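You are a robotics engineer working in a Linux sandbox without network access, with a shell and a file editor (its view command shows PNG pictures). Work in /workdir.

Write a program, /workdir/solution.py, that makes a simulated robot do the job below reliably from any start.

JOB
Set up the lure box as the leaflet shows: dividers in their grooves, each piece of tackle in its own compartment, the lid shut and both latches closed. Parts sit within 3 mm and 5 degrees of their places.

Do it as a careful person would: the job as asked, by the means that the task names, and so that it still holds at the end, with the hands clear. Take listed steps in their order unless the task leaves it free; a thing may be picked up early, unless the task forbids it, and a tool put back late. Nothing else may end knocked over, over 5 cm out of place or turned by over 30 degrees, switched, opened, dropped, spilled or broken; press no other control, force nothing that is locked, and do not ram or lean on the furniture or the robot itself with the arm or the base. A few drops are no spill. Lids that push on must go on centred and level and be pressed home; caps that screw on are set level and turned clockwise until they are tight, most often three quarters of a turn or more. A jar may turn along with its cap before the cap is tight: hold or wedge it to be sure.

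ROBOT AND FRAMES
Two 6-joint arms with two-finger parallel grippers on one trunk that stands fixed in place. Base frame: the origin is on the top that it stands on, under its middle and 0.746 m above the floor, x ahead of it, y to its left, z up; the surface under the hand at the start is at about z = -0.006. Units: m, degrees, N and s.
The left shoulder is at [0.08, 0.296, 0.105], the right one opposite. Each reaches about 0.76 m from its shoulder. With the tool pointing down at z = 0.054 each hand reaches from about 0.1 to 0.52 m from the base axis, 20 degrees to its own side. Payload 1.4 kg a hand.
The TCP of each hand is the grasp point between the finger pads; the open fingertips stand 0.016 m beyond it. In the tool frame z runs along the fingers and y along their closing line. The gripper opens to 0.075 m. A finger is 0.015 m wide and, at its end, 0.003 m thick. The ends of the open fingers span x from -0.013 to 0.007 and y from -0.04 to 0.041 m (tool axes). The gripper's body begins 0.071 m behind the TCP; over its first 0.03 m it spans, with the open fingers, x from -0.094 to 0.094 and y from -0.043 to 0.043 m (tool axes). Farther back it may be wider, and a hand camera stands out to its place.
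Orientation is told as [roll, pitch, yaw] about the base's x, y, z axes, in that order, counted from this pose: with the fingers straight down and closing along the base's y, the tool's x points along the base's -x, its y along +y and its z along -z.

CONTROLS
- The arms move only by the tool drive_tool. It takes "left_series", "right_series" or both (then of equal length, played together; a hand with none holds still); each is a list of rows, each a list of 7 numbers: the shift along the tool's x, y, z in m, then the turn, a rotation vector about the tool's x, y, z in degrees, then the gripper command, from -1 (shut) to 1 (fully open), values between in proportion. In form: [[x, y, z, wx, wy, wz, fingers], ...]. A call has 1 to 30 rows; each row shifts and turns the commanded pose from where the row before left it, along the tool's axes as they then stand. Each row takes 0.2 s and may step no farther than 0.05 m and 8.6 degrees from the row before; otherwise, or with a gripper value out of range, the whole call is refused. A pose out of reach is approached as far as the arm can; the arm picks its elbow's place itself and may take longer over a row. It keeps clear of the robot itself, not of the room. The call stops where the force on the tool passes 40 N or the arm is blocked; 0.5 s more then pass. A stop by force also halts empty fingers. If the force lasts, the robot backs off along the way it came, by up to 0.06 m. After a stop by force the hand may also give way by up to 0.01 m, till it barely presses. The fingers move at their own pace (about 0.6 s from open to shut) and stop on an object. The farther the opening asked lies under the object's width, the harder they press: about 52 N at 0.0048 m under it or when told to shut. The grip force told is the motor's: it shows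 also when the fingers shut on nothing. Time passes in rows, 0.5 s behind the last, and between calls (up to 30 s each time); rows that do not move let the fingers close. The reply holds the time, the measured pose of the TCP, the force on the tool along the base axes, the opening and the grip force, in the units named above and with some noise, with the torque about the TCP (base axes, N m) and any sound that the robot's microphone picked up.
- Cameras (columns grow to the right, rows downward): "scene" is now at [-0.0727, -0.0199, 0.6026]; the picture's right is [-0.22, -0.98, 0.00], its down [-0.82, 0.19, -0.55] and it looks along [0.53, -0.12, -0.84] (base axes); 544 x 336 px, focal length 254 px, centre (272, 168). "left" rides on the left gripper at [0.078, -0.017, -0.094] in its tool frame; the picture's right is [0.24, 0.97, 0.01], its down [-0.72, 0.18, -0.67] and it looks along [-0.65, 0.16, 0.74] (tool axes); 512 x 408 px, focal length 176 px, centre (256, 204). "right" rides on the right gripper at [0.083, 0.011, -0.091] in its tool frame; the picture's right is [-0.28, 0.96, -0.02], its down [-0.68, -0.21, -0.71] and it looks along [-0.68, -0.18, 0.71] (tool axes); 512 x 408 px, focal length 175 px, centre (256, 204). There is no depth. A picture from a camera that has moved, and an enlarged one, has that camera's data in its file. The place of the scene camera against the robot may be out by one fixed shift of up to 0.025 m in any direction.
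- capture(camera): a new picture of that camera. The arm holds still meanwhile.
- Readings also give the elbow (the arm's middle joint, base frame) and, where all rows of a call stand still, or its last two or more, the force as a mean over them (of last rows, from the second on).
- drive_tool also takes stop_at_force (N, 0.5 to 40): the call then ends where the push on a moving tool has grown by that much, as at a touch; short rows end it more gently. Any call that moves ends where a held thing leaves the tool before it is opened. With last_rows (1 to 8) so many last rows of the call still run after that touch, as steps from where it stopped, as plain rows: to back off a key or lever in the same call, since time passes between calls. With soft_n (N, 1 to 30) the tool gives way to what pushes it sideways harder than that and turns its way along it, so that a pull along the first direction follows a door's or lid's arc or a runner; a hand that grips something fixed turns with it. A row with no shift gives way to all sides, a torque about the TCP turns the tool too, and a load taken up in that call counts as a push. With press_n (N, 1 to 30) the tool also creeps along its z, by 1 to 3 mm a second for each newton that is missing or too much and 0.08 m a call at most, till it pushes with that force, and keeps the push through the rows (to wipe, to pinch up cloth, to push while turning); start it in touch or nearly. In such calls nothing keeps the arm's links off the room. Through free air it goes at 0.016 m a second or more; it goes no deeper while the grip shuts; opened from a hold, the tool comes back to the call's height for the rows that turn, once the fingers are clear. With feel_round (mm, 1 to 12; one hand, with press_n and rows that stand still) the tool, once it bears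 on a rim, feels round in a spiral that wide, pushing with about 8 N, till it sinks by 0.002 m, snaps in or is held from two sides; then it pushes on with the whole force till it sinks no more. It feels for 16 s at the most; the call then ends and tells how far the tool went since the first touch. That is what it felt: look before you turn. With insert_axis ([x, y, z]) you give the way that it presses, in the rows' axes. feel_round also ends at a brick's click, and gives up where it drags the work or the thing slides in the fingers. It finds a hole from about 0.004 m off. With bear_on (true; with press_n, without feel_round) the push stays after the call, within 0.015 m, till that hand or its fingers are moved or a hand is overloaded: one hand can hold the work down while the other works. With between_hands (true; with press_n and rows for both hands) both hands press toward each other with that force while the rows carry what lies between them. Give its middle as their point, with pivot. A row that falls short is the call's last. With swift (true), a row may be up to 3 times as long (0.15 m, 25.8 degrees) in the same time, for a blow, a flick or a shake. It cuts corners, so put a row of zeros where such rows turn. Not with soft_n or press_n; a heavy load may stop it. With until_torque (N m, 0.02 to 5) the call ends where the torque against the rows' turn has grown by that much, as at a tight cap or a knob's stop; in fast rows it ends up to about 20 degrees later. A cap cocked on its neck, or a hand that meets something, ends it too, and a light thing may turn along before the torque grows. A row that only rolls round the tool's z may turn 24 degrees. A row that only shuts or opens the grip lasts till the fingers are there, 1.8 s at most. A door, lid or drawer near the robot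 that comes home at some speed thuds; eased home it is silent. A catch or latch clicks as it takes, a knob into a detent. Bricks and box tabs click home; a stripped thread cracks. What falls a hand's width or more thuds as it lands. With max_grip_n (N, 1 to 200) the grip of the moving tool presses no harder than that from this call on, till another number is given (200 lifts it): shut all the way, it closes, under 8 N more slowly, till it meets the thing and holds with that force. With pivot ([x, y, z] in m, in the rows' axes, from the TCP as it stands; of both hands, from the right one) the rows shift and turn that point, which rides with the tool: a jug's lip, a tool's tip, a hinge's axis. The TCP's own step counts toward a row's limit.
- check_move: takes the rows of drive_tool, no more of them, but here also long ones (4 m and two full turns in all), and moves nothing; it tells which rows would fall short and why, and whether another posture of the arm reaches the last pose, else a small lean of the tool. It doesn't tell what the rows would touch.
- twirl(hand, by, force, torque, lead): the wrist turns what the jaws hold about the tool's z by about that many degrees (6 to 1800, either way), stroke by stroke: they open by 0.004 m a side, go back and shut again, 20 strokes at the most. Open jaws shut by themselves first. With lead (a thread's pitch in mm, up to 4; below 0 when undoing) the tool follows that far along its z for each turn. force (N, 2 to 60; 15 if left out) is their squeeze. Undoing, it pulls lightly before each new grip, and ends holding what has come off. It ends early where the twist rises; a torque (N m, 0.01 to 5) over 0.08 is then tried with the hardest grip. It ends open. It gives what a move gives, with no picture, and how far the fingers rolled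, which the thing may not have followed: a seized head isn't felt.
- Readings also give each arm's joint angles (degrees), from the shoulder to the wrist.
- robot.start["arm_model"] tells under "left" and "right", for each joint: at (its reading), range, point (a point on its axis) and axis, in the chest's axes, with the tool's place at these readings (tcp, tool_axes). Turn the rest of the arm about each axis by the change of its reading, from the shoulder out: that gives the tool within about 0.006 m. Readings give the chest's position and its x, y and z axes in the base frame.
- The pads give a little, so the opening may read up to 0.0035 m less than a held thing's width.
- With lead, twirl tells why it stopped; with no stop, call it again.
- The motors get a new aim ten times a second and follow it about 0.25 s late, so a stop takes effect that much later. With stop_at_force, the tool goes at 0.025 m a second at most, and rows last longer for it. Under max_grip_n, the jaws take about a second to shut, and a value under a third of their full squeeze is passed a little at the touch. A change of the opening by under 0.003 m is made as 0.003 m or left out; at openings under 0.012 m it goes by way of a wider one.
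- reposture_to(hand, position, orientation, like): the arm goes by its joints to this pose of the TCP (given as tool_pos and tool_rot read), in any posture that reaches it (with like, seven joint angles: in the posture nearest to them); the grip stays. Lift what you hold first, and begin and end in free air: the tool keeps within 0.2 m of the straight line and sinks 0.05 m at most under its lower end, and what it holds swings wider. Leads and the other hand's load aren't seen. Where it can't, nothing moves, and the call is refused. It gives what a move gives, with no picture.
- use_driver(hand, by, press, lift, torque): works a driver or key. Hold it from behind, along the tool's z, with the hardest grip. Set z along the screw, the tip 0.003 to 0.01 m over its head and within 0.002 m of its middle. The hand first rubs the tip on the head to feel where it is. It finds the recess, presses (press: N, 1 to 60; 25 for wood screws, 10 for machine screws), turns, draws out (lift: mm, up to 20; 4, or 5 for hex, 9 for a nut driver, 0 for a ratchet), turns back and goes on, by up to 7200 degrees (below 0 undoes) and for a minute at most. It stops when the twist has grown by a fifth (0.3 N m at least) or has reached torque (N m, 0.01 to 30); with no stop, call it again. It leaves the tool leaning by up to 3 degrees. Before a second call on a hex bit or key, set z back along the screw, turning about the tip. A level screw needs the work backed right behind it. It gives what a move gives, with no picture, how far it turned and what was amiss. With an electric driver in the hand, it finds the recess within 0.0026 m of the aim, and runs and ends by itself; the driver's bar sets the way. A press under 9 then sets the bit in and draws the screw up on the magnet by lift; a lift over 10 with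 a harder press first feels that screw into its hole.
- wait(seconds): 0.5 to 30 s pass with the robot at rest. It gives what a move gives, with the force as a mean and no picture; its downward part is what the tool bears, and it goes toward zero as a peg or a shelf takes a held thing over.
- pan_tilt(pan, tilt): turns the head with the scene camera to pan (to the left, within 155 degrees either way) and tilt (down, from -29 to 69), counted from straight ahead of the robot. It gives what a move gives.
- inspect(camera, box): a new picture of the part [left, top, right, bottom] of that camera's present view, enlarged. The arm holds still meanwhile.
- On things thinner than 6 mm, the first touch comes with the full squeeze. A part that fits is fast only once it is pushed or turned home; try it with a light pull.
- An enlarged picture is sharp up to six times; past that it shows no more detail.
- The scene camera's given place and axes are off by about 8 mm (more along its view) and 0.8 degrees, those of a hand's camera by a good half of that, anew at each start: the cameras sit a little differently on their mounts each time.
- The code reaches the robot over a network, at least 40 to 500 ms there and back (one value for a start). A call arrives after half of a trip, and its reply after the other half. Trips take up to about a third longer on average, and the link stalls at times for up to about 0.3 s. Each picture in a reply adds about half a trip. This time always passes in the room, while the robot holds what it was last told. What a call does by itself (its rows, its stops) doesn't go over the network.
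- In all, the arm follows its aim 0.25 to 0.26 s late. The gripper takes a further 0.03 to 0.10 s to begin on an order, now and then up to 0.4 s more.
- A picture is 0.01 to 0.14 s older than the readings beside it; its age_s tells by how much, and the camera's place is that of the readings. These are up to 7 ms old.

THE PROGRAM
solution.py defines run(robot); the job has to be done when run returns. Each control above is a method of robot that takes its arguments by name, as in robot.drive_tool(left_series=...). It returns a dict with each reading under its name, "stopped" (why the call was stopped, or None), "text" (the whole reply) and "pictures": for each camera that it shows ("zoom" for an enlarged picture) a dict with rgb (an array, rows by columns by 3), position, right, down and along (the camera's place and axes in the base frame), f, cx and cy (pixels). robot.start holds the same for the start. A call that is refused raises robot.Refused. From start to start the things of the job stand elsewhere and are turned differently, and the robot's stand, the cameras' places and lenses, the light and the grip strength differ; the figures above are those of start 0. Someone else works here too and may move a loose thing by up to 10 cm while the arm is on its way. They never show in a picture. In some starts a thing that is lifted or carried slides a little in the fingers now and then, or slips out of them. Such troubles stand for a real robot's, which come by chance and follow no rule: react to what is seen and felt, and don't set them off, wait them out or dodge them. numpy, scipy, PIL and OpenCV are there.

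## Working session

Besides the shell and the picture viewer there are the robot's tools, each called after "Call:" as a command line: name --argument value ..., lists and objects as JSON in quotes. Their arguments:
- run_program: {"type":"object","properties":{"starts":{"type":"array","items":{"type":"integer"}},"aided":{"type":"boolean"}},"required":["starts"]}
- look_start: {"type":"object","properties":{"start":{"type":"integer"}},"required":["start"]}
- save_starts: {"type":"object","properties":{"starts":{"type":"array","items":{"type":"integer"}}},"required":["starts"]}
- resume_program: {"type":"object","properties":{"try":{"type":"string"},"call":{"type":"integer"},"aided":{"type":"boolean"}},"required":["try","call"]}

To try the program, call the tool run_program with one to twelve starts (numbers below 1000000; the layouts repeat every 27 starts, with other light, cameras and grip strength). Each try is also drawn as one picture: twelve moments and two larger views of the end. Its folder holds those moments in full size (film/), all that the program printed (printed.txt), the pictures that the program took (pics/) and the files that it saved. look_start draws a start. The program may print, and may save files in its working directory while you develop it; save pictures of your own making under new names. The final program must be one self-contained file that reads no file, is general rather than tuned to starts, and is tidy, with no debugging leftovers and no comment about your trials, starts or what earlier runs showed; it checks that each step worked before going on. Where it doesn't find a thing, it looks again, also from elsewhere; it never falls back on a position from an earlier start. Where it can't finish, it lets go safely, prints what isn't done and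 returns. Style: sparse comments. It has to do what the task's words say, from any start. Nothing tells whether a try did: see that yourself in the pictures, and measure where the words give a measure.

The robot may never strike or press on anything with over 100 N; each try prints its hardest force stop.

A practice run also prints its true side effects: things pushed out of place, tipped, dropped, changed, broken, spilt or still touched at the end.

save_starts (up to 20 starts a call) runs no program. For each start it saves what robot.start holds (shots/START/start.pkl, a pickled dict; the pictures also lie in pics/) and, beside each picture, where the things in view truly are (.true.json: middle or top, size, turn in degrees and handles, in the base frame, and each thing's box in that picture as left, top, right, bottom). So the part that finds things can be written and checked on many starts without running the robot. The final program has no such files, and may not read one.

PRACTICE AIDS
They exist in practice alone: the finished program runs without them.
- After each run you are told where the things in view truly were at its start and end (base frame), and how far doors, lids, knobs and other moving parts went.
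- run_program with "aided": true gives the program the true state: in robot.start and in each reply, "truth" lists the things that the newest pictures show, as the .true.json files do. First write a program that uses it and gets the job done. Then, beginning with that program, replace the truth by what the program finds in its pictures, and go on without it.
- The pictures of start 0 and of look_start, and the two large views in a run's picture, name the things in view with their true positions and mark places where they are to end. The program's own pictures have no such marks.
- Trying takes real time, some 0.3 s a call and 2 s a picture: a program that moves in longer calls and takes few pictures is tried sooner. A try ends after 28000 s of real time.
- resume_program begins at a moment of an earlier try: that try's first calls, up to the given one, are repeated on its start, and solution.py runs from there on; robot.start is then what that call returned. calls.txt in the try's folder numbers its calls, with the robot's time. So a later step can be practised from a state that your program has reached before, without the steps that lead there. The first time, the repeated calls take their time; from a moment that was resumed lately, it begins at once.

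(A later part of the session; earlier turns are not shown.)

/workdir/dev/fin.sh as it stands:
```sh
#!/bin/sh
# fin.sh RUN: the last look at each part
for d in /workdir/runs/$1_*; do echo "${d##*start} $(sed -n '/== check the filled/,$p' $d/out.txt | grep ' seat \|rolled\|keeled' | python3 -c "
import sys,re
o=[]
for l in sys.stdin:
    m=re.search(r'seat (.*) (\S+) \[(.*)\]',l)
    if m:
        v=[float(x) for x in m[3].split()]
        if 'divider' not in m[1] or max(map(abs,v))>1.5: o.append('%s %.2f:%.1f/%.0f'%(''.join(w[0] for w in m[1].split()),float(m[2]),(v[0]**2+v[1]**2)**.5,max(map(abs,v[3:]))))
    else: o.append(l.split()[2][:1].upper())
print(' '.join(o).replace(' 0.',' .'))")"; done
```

Call:
run_program --starts '[506,500,509,511,512,513,515,516,517,518]'

```text
start 506: the program ran to its end; ended at 1045 s after 674 calls; force stops 0; side effects: none; picture: runs/067_start506/film.png
truly, at the start (base frame, m): lure box middle [0.412, -0.153, 0.021], turned -32.0 degrees; divider middle [0.38, -0.331, 0.024], turned -40.0 degrees; divider middle [0.407, -0.353, 0.024], turned -40.0 degrees; divider middle [0.433, -0.375, 0.024], turned -40.0 degrees; divider middle [0.459, -0.397, 0.024], turned -40.0 degrees; divider middle [0.484, -0.418, 0.024], turned -40.0 degrees; divider middle [0.511, -0.441, 0.024], turned -40.0 degrees; round bobber middle [0.242, 0.104, 0.016], turned 142.0 degrees; split shot tub middle [0.51, -0.565, 0.013], turned 133.0 degrees; round bobber middle [0.263, -0.265, 0.016], turned -63.0 degrees; swivel tub middle [0.648, -0.281, 0.013], turned 120.0 degrees; leader spool middle [0.716, -0.367, 0.008], turned 110.0 degrees; small crankbait middle [0.33, 0.075, 0.008], turned -116.0 degrees; small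 crankbait middle [0.199, -0.124, 0.008], turned 6.0 degrees; small crankbait middle [0.218, -0.339, 0.008], turned -140.0 degrees; lure box lid middle [0.489, -0.028, 0.11], turned to 130.0 degrees (shut 0.0, open 130.0)
truly, at the end (base frame, m): lure box middle [0.412, -0.151, 0.021], turned -32.0 degrees; divider middle [0.317, -0.137, 0.022], turned -32.0 degrees; divider middle [0.355, -0.16, 0.022], turned -32.0 degrees; divider middle [0.392, -0.184, 0.022], turned -32.0 degrees; divider middle [0.429, -0.207, 0.022], turned -32.0 degrees; divider middle [0.399, -0.09, 0.022], turned -32.0 degrees; divider middle [0.473, -0.137, 0.022], turned -32.0 degrees; round bobber middle [0.299, -0.125, 0.02], turned 110.0 degrees; split shot tub middle [0.337, -0.149, 0.017], turned 100.0 degrees; round bobber middle [0.374, -0.172, 0.02], turned -96.0 degrees; swivel tub middle [0.409, -0.195, 0.017], turned 59.0 degrees; leader spool middle [0.468, -0.23, 0.012], turned -147.0 degrees; small crankbait middle [0.361, -0.068, 0.012], turned -33.0 degrees; small crankbait middle [0.436, -0.115, 0.012], turned -33.0 degrees; small crankbait middle [0.511, -0.163, 0.012], turned -33.0 degrees
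truly, parts that move: lure box lid turns from 0 (shut) to 130 (open) degrees: 130 at the start, 60.3 to 130 on the way, 60.3 at the end; right lure box latch turns from 0 (shut) to 70 (open) degrees: 70 at the start, -0 to 70 on the way, -0 at the end; left lure box latch turns from 0 (shut) to 70 (open) degrees: 70 at the start, -0 to 70 on the way, -0 at the end
END 1477 152 354

start 500: the program ran to its end; ended at 1081 s after 612 calls; force stops 0; side effects: none; picture: runs/067_start500/film.png
truly, at the start (base frame, m): lure box middle [0.365, -0.132, 0.019], turned -49.0 degrees; divider middle [0.353, -0.404, 0.022], turned -50.0 degrees; divider middle [0.366, -0.436, 0.022], turned -50.0 degrees; divider middle [0.397, -0.455, 0.022], turned -50.0 degrees; divider middle [0.419, -0.481, 0.022], turned -50.0 degrees; divider middle [0.44, -0.506, 0.022], turned -50.0 degrees; divider middle [0.463, -0.533, 0.022], turned -50.0 degrees; round bobber middle [0.561, -0.323, 0.014], turned 123.0 degrees; split shot tub middle [0.227, 0.006, 0.011], turned 20.0 degrees; round bobber middle [0.519, -0.439, 0.014], turned 95.0 degrees; swivel tub middle [0.649, -0.326, 0.011], turned 152.0 degrees; leader spool middle [0.228, -0.378, 0.006], turned 114.0 degrees; small crankbait middle [0.094, -0.071, 0.006], turned -152.0 degrees; small crankbait middle [0.231, 0.112, 0.006], turned -171.0 degrees; small crankbait middle [0.156, -0.218, 0.006], turned 2.0 degrees; lure box lid middle [0.476, -0.036, 0.108], turned to 130.0 degrees (shut 0.0, open 130.0)
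truly, at the end (base frame, m): lure box middle [0.365, -0.132, 0.019], turned -49.0 degrees; divider middle [0.307, -0.124, 0.02], turned -49.0 degrees; divider middle [0.336, -0.157, 0.02], turned -49.0 degrees; divider middle [0.37, -0.07, 0.02], turned -49.0 degrees; divider middle [0.278, -0.091, 0.02], turned 131.0 degrees; divider middle [0.364, -0.191, 0.02], turned 131.0 degrees; divider middle [0.428, -0.136, 0.02], turned -49.0 degrees; round bobber middle [0.262, -0.075, 0.018], turned 75.0 degrees; split shot tub middle [0.292, -0.108, 0.015], turned -29.0 degrees; round bobber middle [0.32, -0.141, 0.018], turned 46.0 degrees; swivel tub middle [0.35, -0.174, 0.015], turned 103.0 degrees; leader spool middle [0.394, -0.224, 0.01], turned 155.0 degrees; small crankbait middle [0.341, -0.038, 0.01], turned -49.0 degrees; small crankbait middle [0.398, -0.105, 0.01], turned -49.0 degrees; small crankbait middle [0.455, -0.171, 0.01], turned -50.0 degrees
truly, parts that move: lure box lid turns from 0 (shut) to 130 (open) degrees: 130 at the start, 91.5 to 130 on the way, 91.5 at the end; right lure box latch turns from 0 (shut) to 70 (open) degrees: 70 at the start, -0 to 70 on the way, -0 at the end; left lure box latch turns from 0 (shut) to 70 (open) degrees: 70 at the start, -0 to 70 on the way, -0 at the end
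END 1469 131 355

start 509: the program ran to its end; ended at 1239 s after 715 calls; force stops 0; side effects: none; picture: runs/067_start509/film.png
truly, at the start (base frame, m): lure box middle [0.368, -0.226, 0.019], turned -53.0 degrees; divider middle [0.408, -0.439, 0.022], turned -49.0 degrees; divider middle [0.43, -0.465, 0.022], turned -49.0 degrees; divider middle [0.452, -0.491, 0.022], turned -49.0 degrees; divider middle [0.474, -0.516, 0.022], turned -49.0 degrees; divider middle [0.497, -0.542, 0.022], turned -49.0 degrees; divider middle [0.519, -0.568, 0.022], turned -49.0 degrees; round bobber middle [0.536, -0.616, 0.013], turned 16.0 degrees; split shot tub middle [0.526, -0.396, 0.01], turned -146.0 degrees; round bobber middle [0.63, -0.493, 0.013], turned 139.0 degrees; swivel tub middle [0.584, -0.36, 0.01], turned 9.0 degrees; leader spool middle [0.208, -0.322, 0.005], turned -61.0 degrees; small crankbait middle [0.185, -0.125, 0.005], turned 159.0 degrees; small crankbait middle [0.222, -0.404, 0.005], turned -137.0 degrees; small crankbait middle [0.234, 0.023, 0.005], turned 130.0 degrees; right lure box latch middle [0.332, -0.348, 0.024], turned to 70.0 degrees (shut 0.0, open 70.0)
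truly, at the end (base frame, m): lure box middle [0.369, -0.225, 0.019], turned -53.0 degrees; divider middle [0.312, -0.213, 0.02], turned -53.0 degrees; divider middle [0.338, -0.249, 0.02], turned -53.0 degrees; divider middle [0.286, -0.178, 0.02], turned 127.0 degrees; divider middle [0.365, -0.284, 0.02], turned 127.0 degrees; divider middle [0.379, -0.163, 0.02], turned -53.0 degrees; divider middle [0.432, -0.234, 0.02], turned -53.0 degrees; round bobber middle [0.272, -0.161, 0.017], turned -151.0 degrees; split shot tub middle [0.299, -0.195, 0.014], turned 161.0 degrees; round bobber middle [0.326, -0.231, 0.017], turned 115.0 degrees; swivel tub middle [0.352, -0.267, 0.014], turned -59.0 degrees; leader spool middle [0.393, -0.317, 0.009], turned -68.0 degrees; small crankbait middle [0.352, -0.129, 0.009], turned -54.0 degrees; small crankbait middle [0.403, -0.201, 0.009], turned -54.0 degrees; small crankbait middle [0.456, -0.27, 0.009], turned -54.0 degrees
truly, parts that move: right lure box latch turns from 0 (shut) to 70 (open) degrees: 70 at the start, -0 to 70 on the way, -0 at the end; left lure box latch turns from 0 (shut) to 70 (open) degrees: 70 at the start, -0 to 70 on the way, -0 at the end; lure box lid turns from 0 (shut) to 130 (open) degrees: 130 at the start, 91 to 130 on the way, 91 at the end
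END 1637 166 349

start 511: the program ran to its end; ended at 1430 s after 788 calls; force stops 0; side effects: none; picture: runs/067_start511/film.png
truly, at the start (base frame, m): lure box middle [0.231, -0.065, 0.016], turned -59.0 degrees; divider middle [0.294, -0.243, 0.019], turned -55.0 degrees; divider middle [0.314, -0.271, 0.019], turned -55.0 degrees; divider middle [0.333, -0.299, 0.019], turned -55.0 degrees; divider middle [0.352, -0.327, 0.019], turned -55.0 degrees; divider middle [0.372, -0.355, 0.019], turned -55.0 degrees; divider middle [0.391, -0.383, 0.019], turned -55.0 degrees; round bobber middle [0.417, -0.213, 0.011], turned 137.0 degrees; split shot tub middle [0.141, -0.229, 0.008], turned 97.0 degrees; round bobber middle [0.325, -0.522, 0.011], turned -18.0 degrees; swivel tub middle [0.076, -0.152, 0.008], turned -110.0 degrees; leader spool middle [0.509, -0.406, 0.003], turned 12.0 degrees; small crankbait middle [0.292, 0.168, 0.003], turned 89.0 degrees; small crankbait middle [0.225, 0.277, 0.003], turned 66.0 degrees; small crankbait middle [0.144, 0.144, 0.003], turned 16.0 degrees; divider block middle [0.342, -0.312, 0.003], turned -55.0 degrees
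truly, at the end (base frame, m): lure box middle [0.235, -0.064, 0.016], turned -58.0 degrees; divider middle [0.203, -0.084, 0.017], turned -58.0 degrees; divider middle [0.157, -0.009, 0.017], turned -58.0 degrees; divider middle [0.296, -0.078, 0.017], turned -58.0 degrees; divider middle [0.18, -0.047, 0.017], turned -58.0 degrees; divider middle [0.25, -0.003, 0.017], turned -58.0 degrees; divider middle [0.226, -0.121, 0.017], turned -59.0 degrees; round bobber middle [0.143, 0.01, 0.015], turned -100.0 degrees; split shot tub middle [0.168, -0.028, 0.012], turned -140.0 degrees; round bobber middle [0.193, -0.066, 0.015], turned 106.0 degrees; swivel tub middle [0.217, -0.103, 0.012], turned -32.0 degrees; leader spool middle [0.252, -0.158, 0.007], turned -46.0 degrees; small crankbait middle [0.226, 0.033, 0.007], turned -58.0 degrees; small crankbait middle [0.271, -0.041, 0.007], turned -59.0 degrees; small crankbait middle [0.317, -0.117, 0.007], turned -60.0 degrees; pine post middle [-0.07, -0.77, 0.011], turned -158.0 degrees
truly, parts that move: lure box lid turns from 0 (shut) to 130 (open) degrees: 130 at the start, -0 to 130 on the way, -0 at the end; right lure box latch turns from 0 (shut) to 70 (open) degrees: 70 at the start, -0 to 70 on the way, -0 at the end; left lure box latch turns from 0 (shut) to 70 (open) degrees: 70 at the start, -0 to 70 on the way, -0 at the end
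END 1787 179 353

start 512: the program ran to its end; ended at 820 s after 507 calls; force stops 0; side effects: none; picture: runs/067_start512/film.png
truly, at the start (base frame, m): lure box middle [0.343, -0.163, 0.022], turned -60.0 degrees; divider middle [0.424, -0.383, 0.025], turned -67.0 degrees; divider middle [0.437, -0.414, 0.025], turned -67.0 degrees; divider middle [0.451, -0.446, 0.025], turned -67.0 degrees; divider middle [0.464, -0.477, 0.025], turned -67.0 degrees; divider middle [0.478, -0.508, 0.025], turned -67.0 degrees; divider middle [0.491, -0.539, 0.025], turned -67.0 degrees; round bobber middle [0.133, -0.371, 0.017], turned -126.0 degrees; split shot tub middle [0.52, -0.324, 0.014], turned -77.0 degrees; round bobber middle [0.629, -0.436, 0.017], turned 57.0 degrees; swivel tub middle [0.55, -0.401, 0.014], turned -74.0 degrees; leader spool middle [0.626, -0.526, 0.009], turned 5.0 degrees; small crankbait middle [0.148, 0.004, 0.009], turned -73.0 degrees; small crankbait middle [0.243, -0.306, 0.009], turned -139.0 degrees; small crankbait middle [0.277, 0.099, 0.009], turned 117.0 degrees; right lure box latch middle [0.292, -0.279, 0.028], turned to 70.0 degrees (shut 0.0, open 70.0)
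truly, at the end (base frame, m): lure box middle [0.341, -0.164, 0.022], turned -59.0 degrees; divider middle [0.286, -0.146, 0.023], turned -59.0 degrees; divider middle [0.263, -0.108, 0.023], turned -59.0 degrees; divider middle [0.308, -0.184, 0.023], turned -59.0 degrees; divider middle [0.33, -0.221, 0.023], turned -59.0 degrees; divider middle [0.358, -0.103, 0.023], turned -59.0 degrees; divider middle [0.402, -0.179, 0.023], turned -60.0 degrees; round bobber middle [0.252, -0.089, 0.021], turned -156.0 degrees; split shot tub middle [0.273, -0.127, 0.018], turned -137.0 degrees; round bobber middle [0.629, -0.436, 0.017], turned 57.0 degrees; swivel tub middle [0.55, -0.401, 0.014], turned -74.0 degrees; leader spool middle [0.626, -0.526, 0.009], turned 5.0 degrees; small crankbait middle [0.148, 0.004, 0.009], turned -73.0 degrees; small crankbait middle [0.243, -0.306, 0.009], turned -139.0 degrees; small crankbait middle [0.277, 0.099, 0.009], turned 117.0 degrees; lure box lid middle [0.468, -0.089, 0.111], turned to 130.0 degrees (shut 0.0, open 130.0)
truly, parts that move: right lure box latch turns from 0 (shut) to 70 (open) degrees: 70 at the start, 70 to 70 on the way, 70 at the end; lure box lid turns from 0 (shut) to 130 (open) degrees: 130 at the start, 130 to 130 on the way, 130 at the end; left lure box latch turns from 0 (shut) to 70 (open) degrees: 70 at the start, 70 to 70 on the way, 70 at the end
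Could not stow the yellow bobber: the yellow bobber is not where it was.
Not done: stow the yellow bobber; stow the swivel tub; stow the leader spool; stow the orange crankbait; stow the blue crankbait; stow the white crankbait; check the filled box; shut the lid; close the left latch; close the right latch.
END 1153 166 355

start 513: the program ran to its end; ended at 1676 s after 901 calls; force stops 0; side effects: none; picture: runs/067_start513/film.png
truly, at the start (base frame, m): lure box middle [0.359, -0.044, 0.021], turned 4.0 degrees; divider middle [0.463, -0.333, 0.024], turned -30.0 degrees; divider middle [0.492, -0.35, 0.024], turned -30.0 degrees; divider middle [0.522, -0.367, 0.024], turned -30.0 degrees; divider middle [0.551, -0.384, 0.024], turned -30.0 degrees; divider middle [0.581, -0.401, 0.024], turned -30.0 degrees; divider middle [0.621, -0.397, 0.024], turned -29.0 degrees; round bobber middle [0.33, -0.441, 0.016], turned -35.0 degrees; split shot tub middle [0.531, -0.217, 0.013], turned -176.0 degrees; round bobber middle [0.707, -0.245, 0.016], turned 85.0 degrees; swivel tub middle [0.627, -0.259, 0.013], turned 138.0 degrees; leader spool middle [0.226, -0.245, 0.008], turned -155.0 degrees; small crankbait middle [0.168, 0.064, 0.008], turned -3.0 degrees; small crankbait middle [0.096, 0.1, 0.008], turned -145.0 degrees; small crankbait middle [0.101, -0.046, 0.008], turned 1.0 degrees; lure box lid middle [0.347, 0.103, 0.11], turned to 130.0 degrees (shut 0.0, open 130.0)
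truly, at the end (base frame, m): lure box middle [0.358, -0.043, 0.021], turned 4.0 degrees; divider middle [0.317, -0.084, 0.022], turned 3.0 degrees; divider middle [0.272, -0.086, 0.022], turned -176.0 degrees; divider middle [0.36, -0.081, 0.022], turned -176.0 degrees; divider middle [0.405, -0.078, 0.022], turned 4.0 degrees; divider middle [0.311, 0.0, 0.022], turned 4.0 degrees; divider middle [0.4, 0.005, 0.022], turned 4.0 degrees; round bobber middle [0.25, -0.088, 0.02], turned -32.0 degrees; split shot tub middle [0.295, -0.085, 0.017], turned -169.0 degrees; round bobber middle [0.339, -0.083, 0.02], turned 88.0 degrees; swivel tub middle [0.382, -0.079, 0.017], turned 141.0 degrees; leader spool middle [0.448, -0.076, 0.012], turned 118.0 degrees; small crankbait middle [0.268, -0.005, 0.012], turned 4.0 degrees; small crankbait middle [0.356, 0.0, 0.012], turned 2.0 degrees; small crankbait middle [0.444, 0.005, 0.012], turned 3.0 degrees; lure box lid middle [0.358, -0.041, 0.046], turned to -0.0 degrees (shut 0.0, open 130.0)
truly, parts that move: lure box lid turns from 0 (shut) to 130 (open) degrees: 130 at the start, -0 to 130 on the way, -0 at the end; left lure box latch turns from 0 (shut) to 70 (open) degrees: 70 at the start, -0 to 70 on the way, -0 at the end; right lure box latch turns from 0 (shut) to 70 (open) degrees: 70 at the start, -0 to 70 on the way, -0 at the end
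END 2003 183 355

start 515: the program ran to its end; ended at 1080 s after 704 calls; force stops 0; side effects: none; picture: runs/067_start515/film.png
truly, at the start (base frame, m): lure box middle [0.319, -0.143, 0.014], turned -44.0 degrees; divider middle [0.421, -0.301, 0.017], turned -38.0 degrees; divider middle [0.448, -0.322, 0.017], turned -38.0 degrees; divider middle [0.475, -0.343, 0.017], turned -38.0 degrees; divider middle [0.501, -0.364, 0.017], turned -38.0 degrees; divider middle [0.528, -0.385, 0.017], turned -38.0 degrees; divider middle [0.554, -0.407, 0.017], turned -38.0 degrees; round bobber middle [0.327, -0.357, 0.008], turned 179.0 degrees; split shot tub middle [0.249, -0.25, 0.005], turned 87.0 degrees; round bobber middle [0.416, -0.532, 0.008], turned 133.0 degrees; swivel tub middle [0.114, -0.057, 0.005], turned -123.0 degrees; leader spool middle [0.53, -0.562, 0.0], turned -38.0 degrees; small crankbait middle [0.324, 0.048, 0.0], turned 139.0 degrees; small crankbait middle [0.14, 0.081, 0.0], turned -143.0 degrees; small crankbait middle [0.202, -0.329, 0.0], turned 24.0 degrees; right lure box latch middle [0.301, -0.268, 0.02], turned to 70.0 degrees (shut 0.0, open 70.0)
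truly, at the end (base frame, m): lure box middle [0.32, -0.143, 0.014], turned -44.0 degrees; divider middle [0.293, -0.171, 0.015], turned -44.0 degrees; divider middle [0.262, -0.14, 0.015], turned -44.0 degrees; divider middle [0.231, -0.108, 0.015], turned -44.0 degrees; divider middle [0.325, -0.202, 0.015], turned -44.0 degrees; divider middle [0.321, -0.08, 0.015], turned -44.0 degrees; divider middle [0.383, -0.142, 0.015], turned -44.0 degrees; round bobber middle [0.213, -0.094, 0.012], turned -45.0 degrees; split shot tub middle [0.245, -0.124, 0.009], turned 72.0 degrees; round bobber middle [0.277, -0.155, 0.012], turned 90.0 degrees; swivel tub middle [0.308, -0.186, 0.009], turned 163.0 degrees; leader spool middle [0.356, -0.232, 0.004], turned 54.0 degrees; small crankbait middle [0.287, -0.052, 0.004], turned -45.0 degrees; small crankbait middle [0.35, -0.112, 0.004], turned -44.0 degrees; small crankbait middle [0.414, -0.176, 0.004], turned -45.0 degrees
truly, parts that move: right lure box latch turns from 0 (shut) to 70 (open) degrees: 70 at the start, -0 to 70 on the way, -0 at the end; lure box lid turns from 0 (shut) to 130 (open) degrees: 130 at the start, 87.4 to 130 on the way, 87.4 at the end; left lure box latch turns from 0 (shut) to 70 (open) degrees: 70 at the start, -0 to 70 on the way, -0 at the end
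END 1476 159 354

start 516: the program ran to its end; ended at 1162 s after 681 calls; force stops 0; side effects: none; picture: runs/067_start516/film.png
truly, at the start (base frame, m): lure box middle [0.283, -0.231, 0.013], turned -51.0 degrees; divider middle [0.448, -0.416, 0.016], turned -81.0 degrees; divider middle [0.453, -0.449, 0.016], turned -81.0 degrees; divider middle [0.458, -0.483, 0.016], turned -81.0 degrees; divider middle [0.464, -0.516, 0.016], turned -81.0 degrees; divider middle [0.469, -0.55, 0.016], turned -81.0 degrees; divider middle [0.474, -0.584, 0.016], turned -81.0 degrees; round bobber middle [0.392, -0.639, 0.008], turned -142.0 degrees; split shot tub middle [0.552, -0.3, 0.005], turned -69.0 degrees; round bobber middle [0.341, -0.504, 0.008], turned 103.0 degrees; swivel tub middle [0.536, -0.37, 0.005], turned -95.0 degrees; leader spool middle [0.205, -0.414, 0.0], turned -63.0 degrees; small crankbait middle [0.207, 0.116, 0.0], turned 14.0 degrees; small crankbait middle [-0.014, -0.222, 0.0], turned 146.0 degrees; small crankbait middle [0.097, -0.08, 0.0], turned -163.0 degrees; right lure box latch middle [0.25, -0.354, 0.019], turned to 70.0 degrees (shut 0.0, open 70.0)
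truly, at the end (base frame, m): lure box middle [0.308, -0.215, 0.013], turned -37.0 degrees; divider middle [0.214, -0.193, 0.014], turned -37.0 degrees; divider middle [0.25, -0.22, 0.014], turned -37.0 degrees; divider middle [0.285, -0.246, 0.014], turned -37.0 degrees; divider middle [0.32, -0.273, 0.014], turned -37.0 degrees; divider middle [0.3, -0.153, 0.014], turned -37.0 degrees; divider middle [0.37, -0.206, 0.014], turned -37.0 degrees; round bobber middle [0.196, -0.18, 0.012], turned 2.0 degrees; split shot tub middle [0.232, -0.207, 0.009], turned -106.0 degrees; round bobber middle [0.267, -0.232, 0.012], turned 66.0 degrees; swivel tub middle [0.302, -0.26, 0.009], turned -132.0 degrees; leader spool middle [0.355, -0.3, 0.004], turned -26.0 degrees; small crankbait middle [0.263, -0.128, 0.004], turned -37.0 degrees; small crankbait middle [0.334, -0.182, 0.004], turned -37.0 degrees; small crankbait middle [0.405, -0.234, 0.004], turned -37.0 degrees
truly, parts that move: right lure box latch turns from 0 (shut) to 70 (open) degrees: 70 at the start, -0 to 70 on the way, -0 at the end; left lure box latch turns from 0 (shut) to 70 (open) degrees: 70 at the start, -0 to 70 on the way, -0 at the end; lure box lid turns from 0 (shut) to 130 (open) degrees: 130 at the start, 92.9 to 130 on the way, 92.9 at the end
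END 1629 240 353

start 517: the program ran to its end; ended at 1075 s after 697 calls; force stops 0; side effects: none; picture: runs/067_start517/film.png
truly, at the start (base frame, m): lure box middle [0.394, 0.043, 0.022], turned -28.0 degrees; divider middle [0.358, -0.245, 0.025], turned -54.0 degrees; divider middle [0.378, -0.272, 0.025], turned -54.0 degrees; divider middle [0.398, -0.3, 0.025], turned -54.0 degrees; divider middle [0.418, -0.327, 0.025], turned -54.0 degrees; divider middle [0.438, -0.355, 0.025], turned -54.0 degrees; divider middle [0.457, -0.382, 0.025], turned -54.0 degrees; round bobber middle [0.319, -0.346, 0.017], turned -24.0 degrees; split shot tub middle [0.136, -0.227, 0.014], turned -180.0 degrees; round bobber middle [0.496, -0.254, 0.017], turned -150.0 degrees; swivel tub middle [0.215, -0.042, 0.014], turned 88.0 degrees; leader spool middle [0.257, -0.131, 0.009], turned 5.0 degrees; small crankbait middle [0.137, -0.14, 0.009], turned -5.0 degrees; small crankbait middle [0.085, -0.041, 0.009], turned 26.0 degrees; small crankbait middle [0.159, 0.196, 0.009], turned -54.0 degrees; divider block middle [0.407, -0.313, 0.009], turned -54.0 degrees
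truly, at the end (base frame, m): lure box middle [0.394, 0.044, 0.022], turned -28.0 degrees; divider middle [0.376, 0.105, 0.023], turned -28.0 degrees; divider middle [0.416, -0.01, 0.023], turned -28.0 degrees; divider middle [0.298, 0.051, 0.023], turned -28.0 degrees; divider middle [0.377, 0.01, 0.023], turned -28.0 degrees; divider middle [0.454, 0.064, 0.023], turned -28.0 degrees; divider middle [0.338, 0.031, 0.023], turned -28.0 degrees; round bobber middle [0.278, 0.062, 0.021], turned 129.0 degrees; split shot tub middle [0.317, 0.04, 0.018], turned 167.0 degrees; round bobber middle [0.357, 0.021, 0.021], turned -178.0 degrees; swivel tub middle [0.394, 0.0, 0.018], turned 60.0 degrees; leader spool middle [0.455, -0.03, 0.013], turned 68.0 degrees; small crankbait middle [0.337, 0.124, 0.013], turned -28.0 degrees; small crankbait middle [0.414, 0.082, 0.013], turned -26.0 degrees; small crankbait middle [0.492, 0.042, 0.013], turned -28.0 degrees; lure box lid middle [0.395, 0.046, 0.047], turned to -0.0 degrees (shut 0.0, open 130.0)
truly, parts that move: lure box lid turns from 0 (shut) to 130 (open) degrees: 130 at the start, -0 to 130 on the way, -0 at the end; left lure box latch turns from 0 (shut) to 70 (open) degrees: 70 at the start, -0 to 70 on the way, -0 at the end; right lure box latch turns from 0 (shut) to 70 (open) degrees: 70 at the start, -0 to 70 on the way, -0 at the end
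END 1474 144 354

start 518: the program ran to its end; ended at 1845 s after 1082 calls; force stops 0; side effects: none; picture: runs/067_start518/film.png
truly, at the start (base frame, m): lure box middle [0.278, 0.109, 0.02], turned 99.0 degrees; divider middle [0.441, -0.135, 0.023], turned -4.0 degrees; divider middle [0.475, -0.137, 0.023], turned -4.0 degrees; divider middle [0.509, -0.14, 0.023], turned -4.0 degrees; divider middle [0.542, -0.142, 0.023], turned -4.0 degrees; divider middle [0.576, -0.145, 0.023], turned -4.0 degrees; divider middle [0.61, -0.148, 0.023], turned -4.0 degrees; round bobber middle [0.717, -0.149, 0.015], turned -128.0 degrees; split shot tub middle [0.428, -0.041, 0.012], turned 84.0 degrees; round bobber middle [0.219, -0.198, 0.015], turned 117.0 degrees; swivel tub middle [0.117, -0.18, 0.012], turned -101.0 degrees; leader spool middle [0.37, -0.236, 0.007], turned 12.0 degrees; small crankbait middle [0.006, 0.134, 0.007], turned -82.0 degrees; small crankbait middle [0.293, -0.129, 0.007], turned -16.0 degrees; small crankbait middle [0.105, -0.105, 0.007], turned 99.0 degrees; right lure box latch middle [0.368, 0.199, 0.026], turned to 70.0 degrees (shut 0.0, open 70.0)
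truly, at the end (base frame, m): lure box middle [0.283, 0.099, 0.02], turned 96.0 degrees; divider middle [0.331, 0.016, 0.021], turned -84.0 degrees; divider middle [0.326, 0.06, 0.021], turned -84.0 degrees; divider middle [0.322, 0.103, 0.021], turned -84.0 degrees; divider middle [0.317, 0.147, 0.021], turned -84.0 degrees; divider middle [0.233, 0.139, 0.021], turned 96.0 degrees; divider middle [0.242, 0.051, 0.021], turned 96.0 degrees; round bobber middle [0.333, -0.007, 0.019], turned -15.0 degrees; split shot tub middle [0.328, 0.039, 0.016], turned 179.0 degrees; round bobber middle [0.324, 0.083, 0.019], turned -147.0 degrees; swivel tub middle [0.319, 0.127, 0.016], turned -21.0 degrees; leader spool middle [0.311, 0.191, 0.011], turned 16.0 degrees; small crankbait middle [0.249, 0.009, 0.011], turned 95.0 degrees; small crankbait middle [0.238, 0.096, 0.011], turned 97.0 degrees; small crankbait middle [0.231, 0.184, 0.011], turned 95.0 degrees; right lure box latch middle [0.36, 0.183, 0.038], turned to -0.0 degrees (shut 0.0, open 70.0)
truly, parts that move: right lure box latch turns from 0 (shut) to 70 (open) degrees: 70 at the start, -0 to 70 on the way, -0 at the end; lure box lid turns from 0 (shut) to 130 (open) degrees: 130 at the start, 57.3 to 130 on the way, 57.3 at the end; left lure box latch turns from 0 (shut) to 70 (open) degrees: 70 at the start, -0 to 70 on the way, -0 at the end
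Could not set the divider straight: the divider is out of reach.
END 2425 457 355
```

```bash
cd /workdir; wc -l dev/p*.py; ls runs | tail -12
```

```text
   175 dev/p0_core.py
   110 dev/p1_body.py
   100 dev/p2_see.py
   152 dev/p3_lines.py
   457 dev/p4_rig.py
   212 dev/p5_find.py
    92 dev/p5_match.py
   520 dev/p6_scene.py
   255 dev/p7_plan.py
   756 dev/p8_job.py
    25 dev/p9_run.py
    38 dev/probe2.py
  2892 total
066_start508
066_start510
067_start500
067_start506
067_start509
067_start511
067_start512
067_start513
067_start515
067_start516
067_start517
067_start518
```

```bash
cd /workdir; python3 dev/st.py 067; sh dev/fin.sh 067
```

```text
500 609 | ll@580 H:click+
506 671 | oc@468 T: crankbait is not where it was+ | sl@622 H:thud | ll@642 H:click+
509 712 | d6@209 SLIDE:rack  | rb@270 T:red bobber is not where it was | sl@659 H:thud | ll@681 H:click+
511 785 | sl@654 H:thud | ll@688 H:click | rl@727 T:box does not stay put H:click
512 504 | yb@338 T:low bobber is not where it was+ many T:low bobber is not where it was+ T: not get hold of yellow bobber T:low bobber is not where it was+++ FAILED:
513 898 | d5@188 SLIDE:rack  | st@311 STOPPED:anded pose is now measured one LOST: T: shot tub slipped from fingers | ls@598 many | bc@697 T:not get hold of blue crankbait | sl@842 H:thud | ll@866 H:click+
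515 701 | oc@513 many | sl@649 H:thud | ll@673 H:click+
516 678 | bc@495 T:rankbait has turned in fingers many | bb@588 SLIDE:box 5 | sl@620 H:thud | ll@646 H:click+
517 694 | sl@622 H:thud | ll@652 H:click+
518 1079 | d3@109 T:rs did not get hold of divider | d4@150 SLIDE:box 4 | d5@199 SLIDE:rack  | d6@249 SLIDE:box 7+ | bb@775 SLIDE:box 6 SHORT: | bb@801 SLIDE:rack  | ds@836 NO:+ T:divider is out of reach NO:+ T:divider is out of reach NO:+ T:divider is out of reach many NO:+ T:divider is out of reach NO:+ T:divider is out of reach NO:+ T:divider is out of reach NO:+ T:divider is out of reach NO:+ T:divider is out of reach NO:+ T:divider is out of reach FAILED: | sl@1031 H:thud | ll@1049 H:click+
500 rb .66:1.9/0 sst .65:0.8/0 yb .65:1.2/0 st .57:0.4/0 ls .33:0.7/0 oc .50:1.1/1 bc .44:0.3/0 wc .48:0.5/1
506 d .69:0.4/0 d .49:0.9/0 d .63:0.8/0 rb .63:0.3/0 sst .68:0.8/0 yb .62:0.2/0 st .62:1.3/0 ls .35:1.6/0 oc .52:0.9/0 bc .57:0.7/1 wc .59:2.1/1
509 d .71:0.3/0 rb .64:0.9/0 sst .66:0.5/0 yb .63:0.9/0 st .63:0.6/0 ls .41:1.7/0 oc .49:1.0/1 bc .44:2.2/1 wc .40:1.1/1 bc .50:1.4/0 bc .50:1.7/1
511 d .49:1.0/0 d .45:1.3/0 rb .65:0.8/0 sst .70:0.6/0 yb .63:1.5/0 st .67:1.9/0 ls .51:0.2/0 oc .52:0.4/0 bc .51:0.4/0 wc .54:1.4/1
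512 
513 d .52:0.9/0 d .60:0.4/0 rb .61:0.3/0 sst .53:1.0/0 yb .65:0.7/0 st .47:0.9/0 ls .39:0.7/0 oc .53:0.8/0 bc .57:0.5/1 wc .50:1.1/0
515 d .57:0.4/0 d .46:0.4/0 rb .61:1.2/0 sst .56:1.7/0 yb .61:0.7/0 st .57:1.1/0 ls .30:0.9/0 oc .50:1.6/0 bc .54:1.4/0 wc .56:1.3/0
516 d .61:0.6/0 rb .61:0.9/0 sst .68:0.5/0 yb .57:1.0/0 st .58:0.6/0 ls .31:0.4/0 oc .51:1.8/0 bc .57:1.0/0 wc .59:0.7/0
517 d .51:0.4/0 d .40:1.1/0 rb .49:1.2/0 sst .52:1.6/0 yb .59:1.0/0 st .45:2.2/0 ls .26:1.6/0 oc .46:0.9/0 bc .44:0.8/2 wc .48:1.1/1 st .58:0.9/0
518 d .56:0.3/0 d .72:0.2/0 d .71:0.6/0 rb .63:2.9/0 sst .68:1.0/0 yb .65:1.7/0 st .58:1.4/0 ls .38:4.7/0 oc .49:2.5/1 bc .45:0.9/0 wc .48:5.5/2 rb .67:2.2/0 rb .55:0.6/0 ls .38:4.8/0 ls .37:1.2/0 oc .47:1.7/2 oc .47:0.6/0 wc .49:5.4/2 wc .46:0.3/0
```

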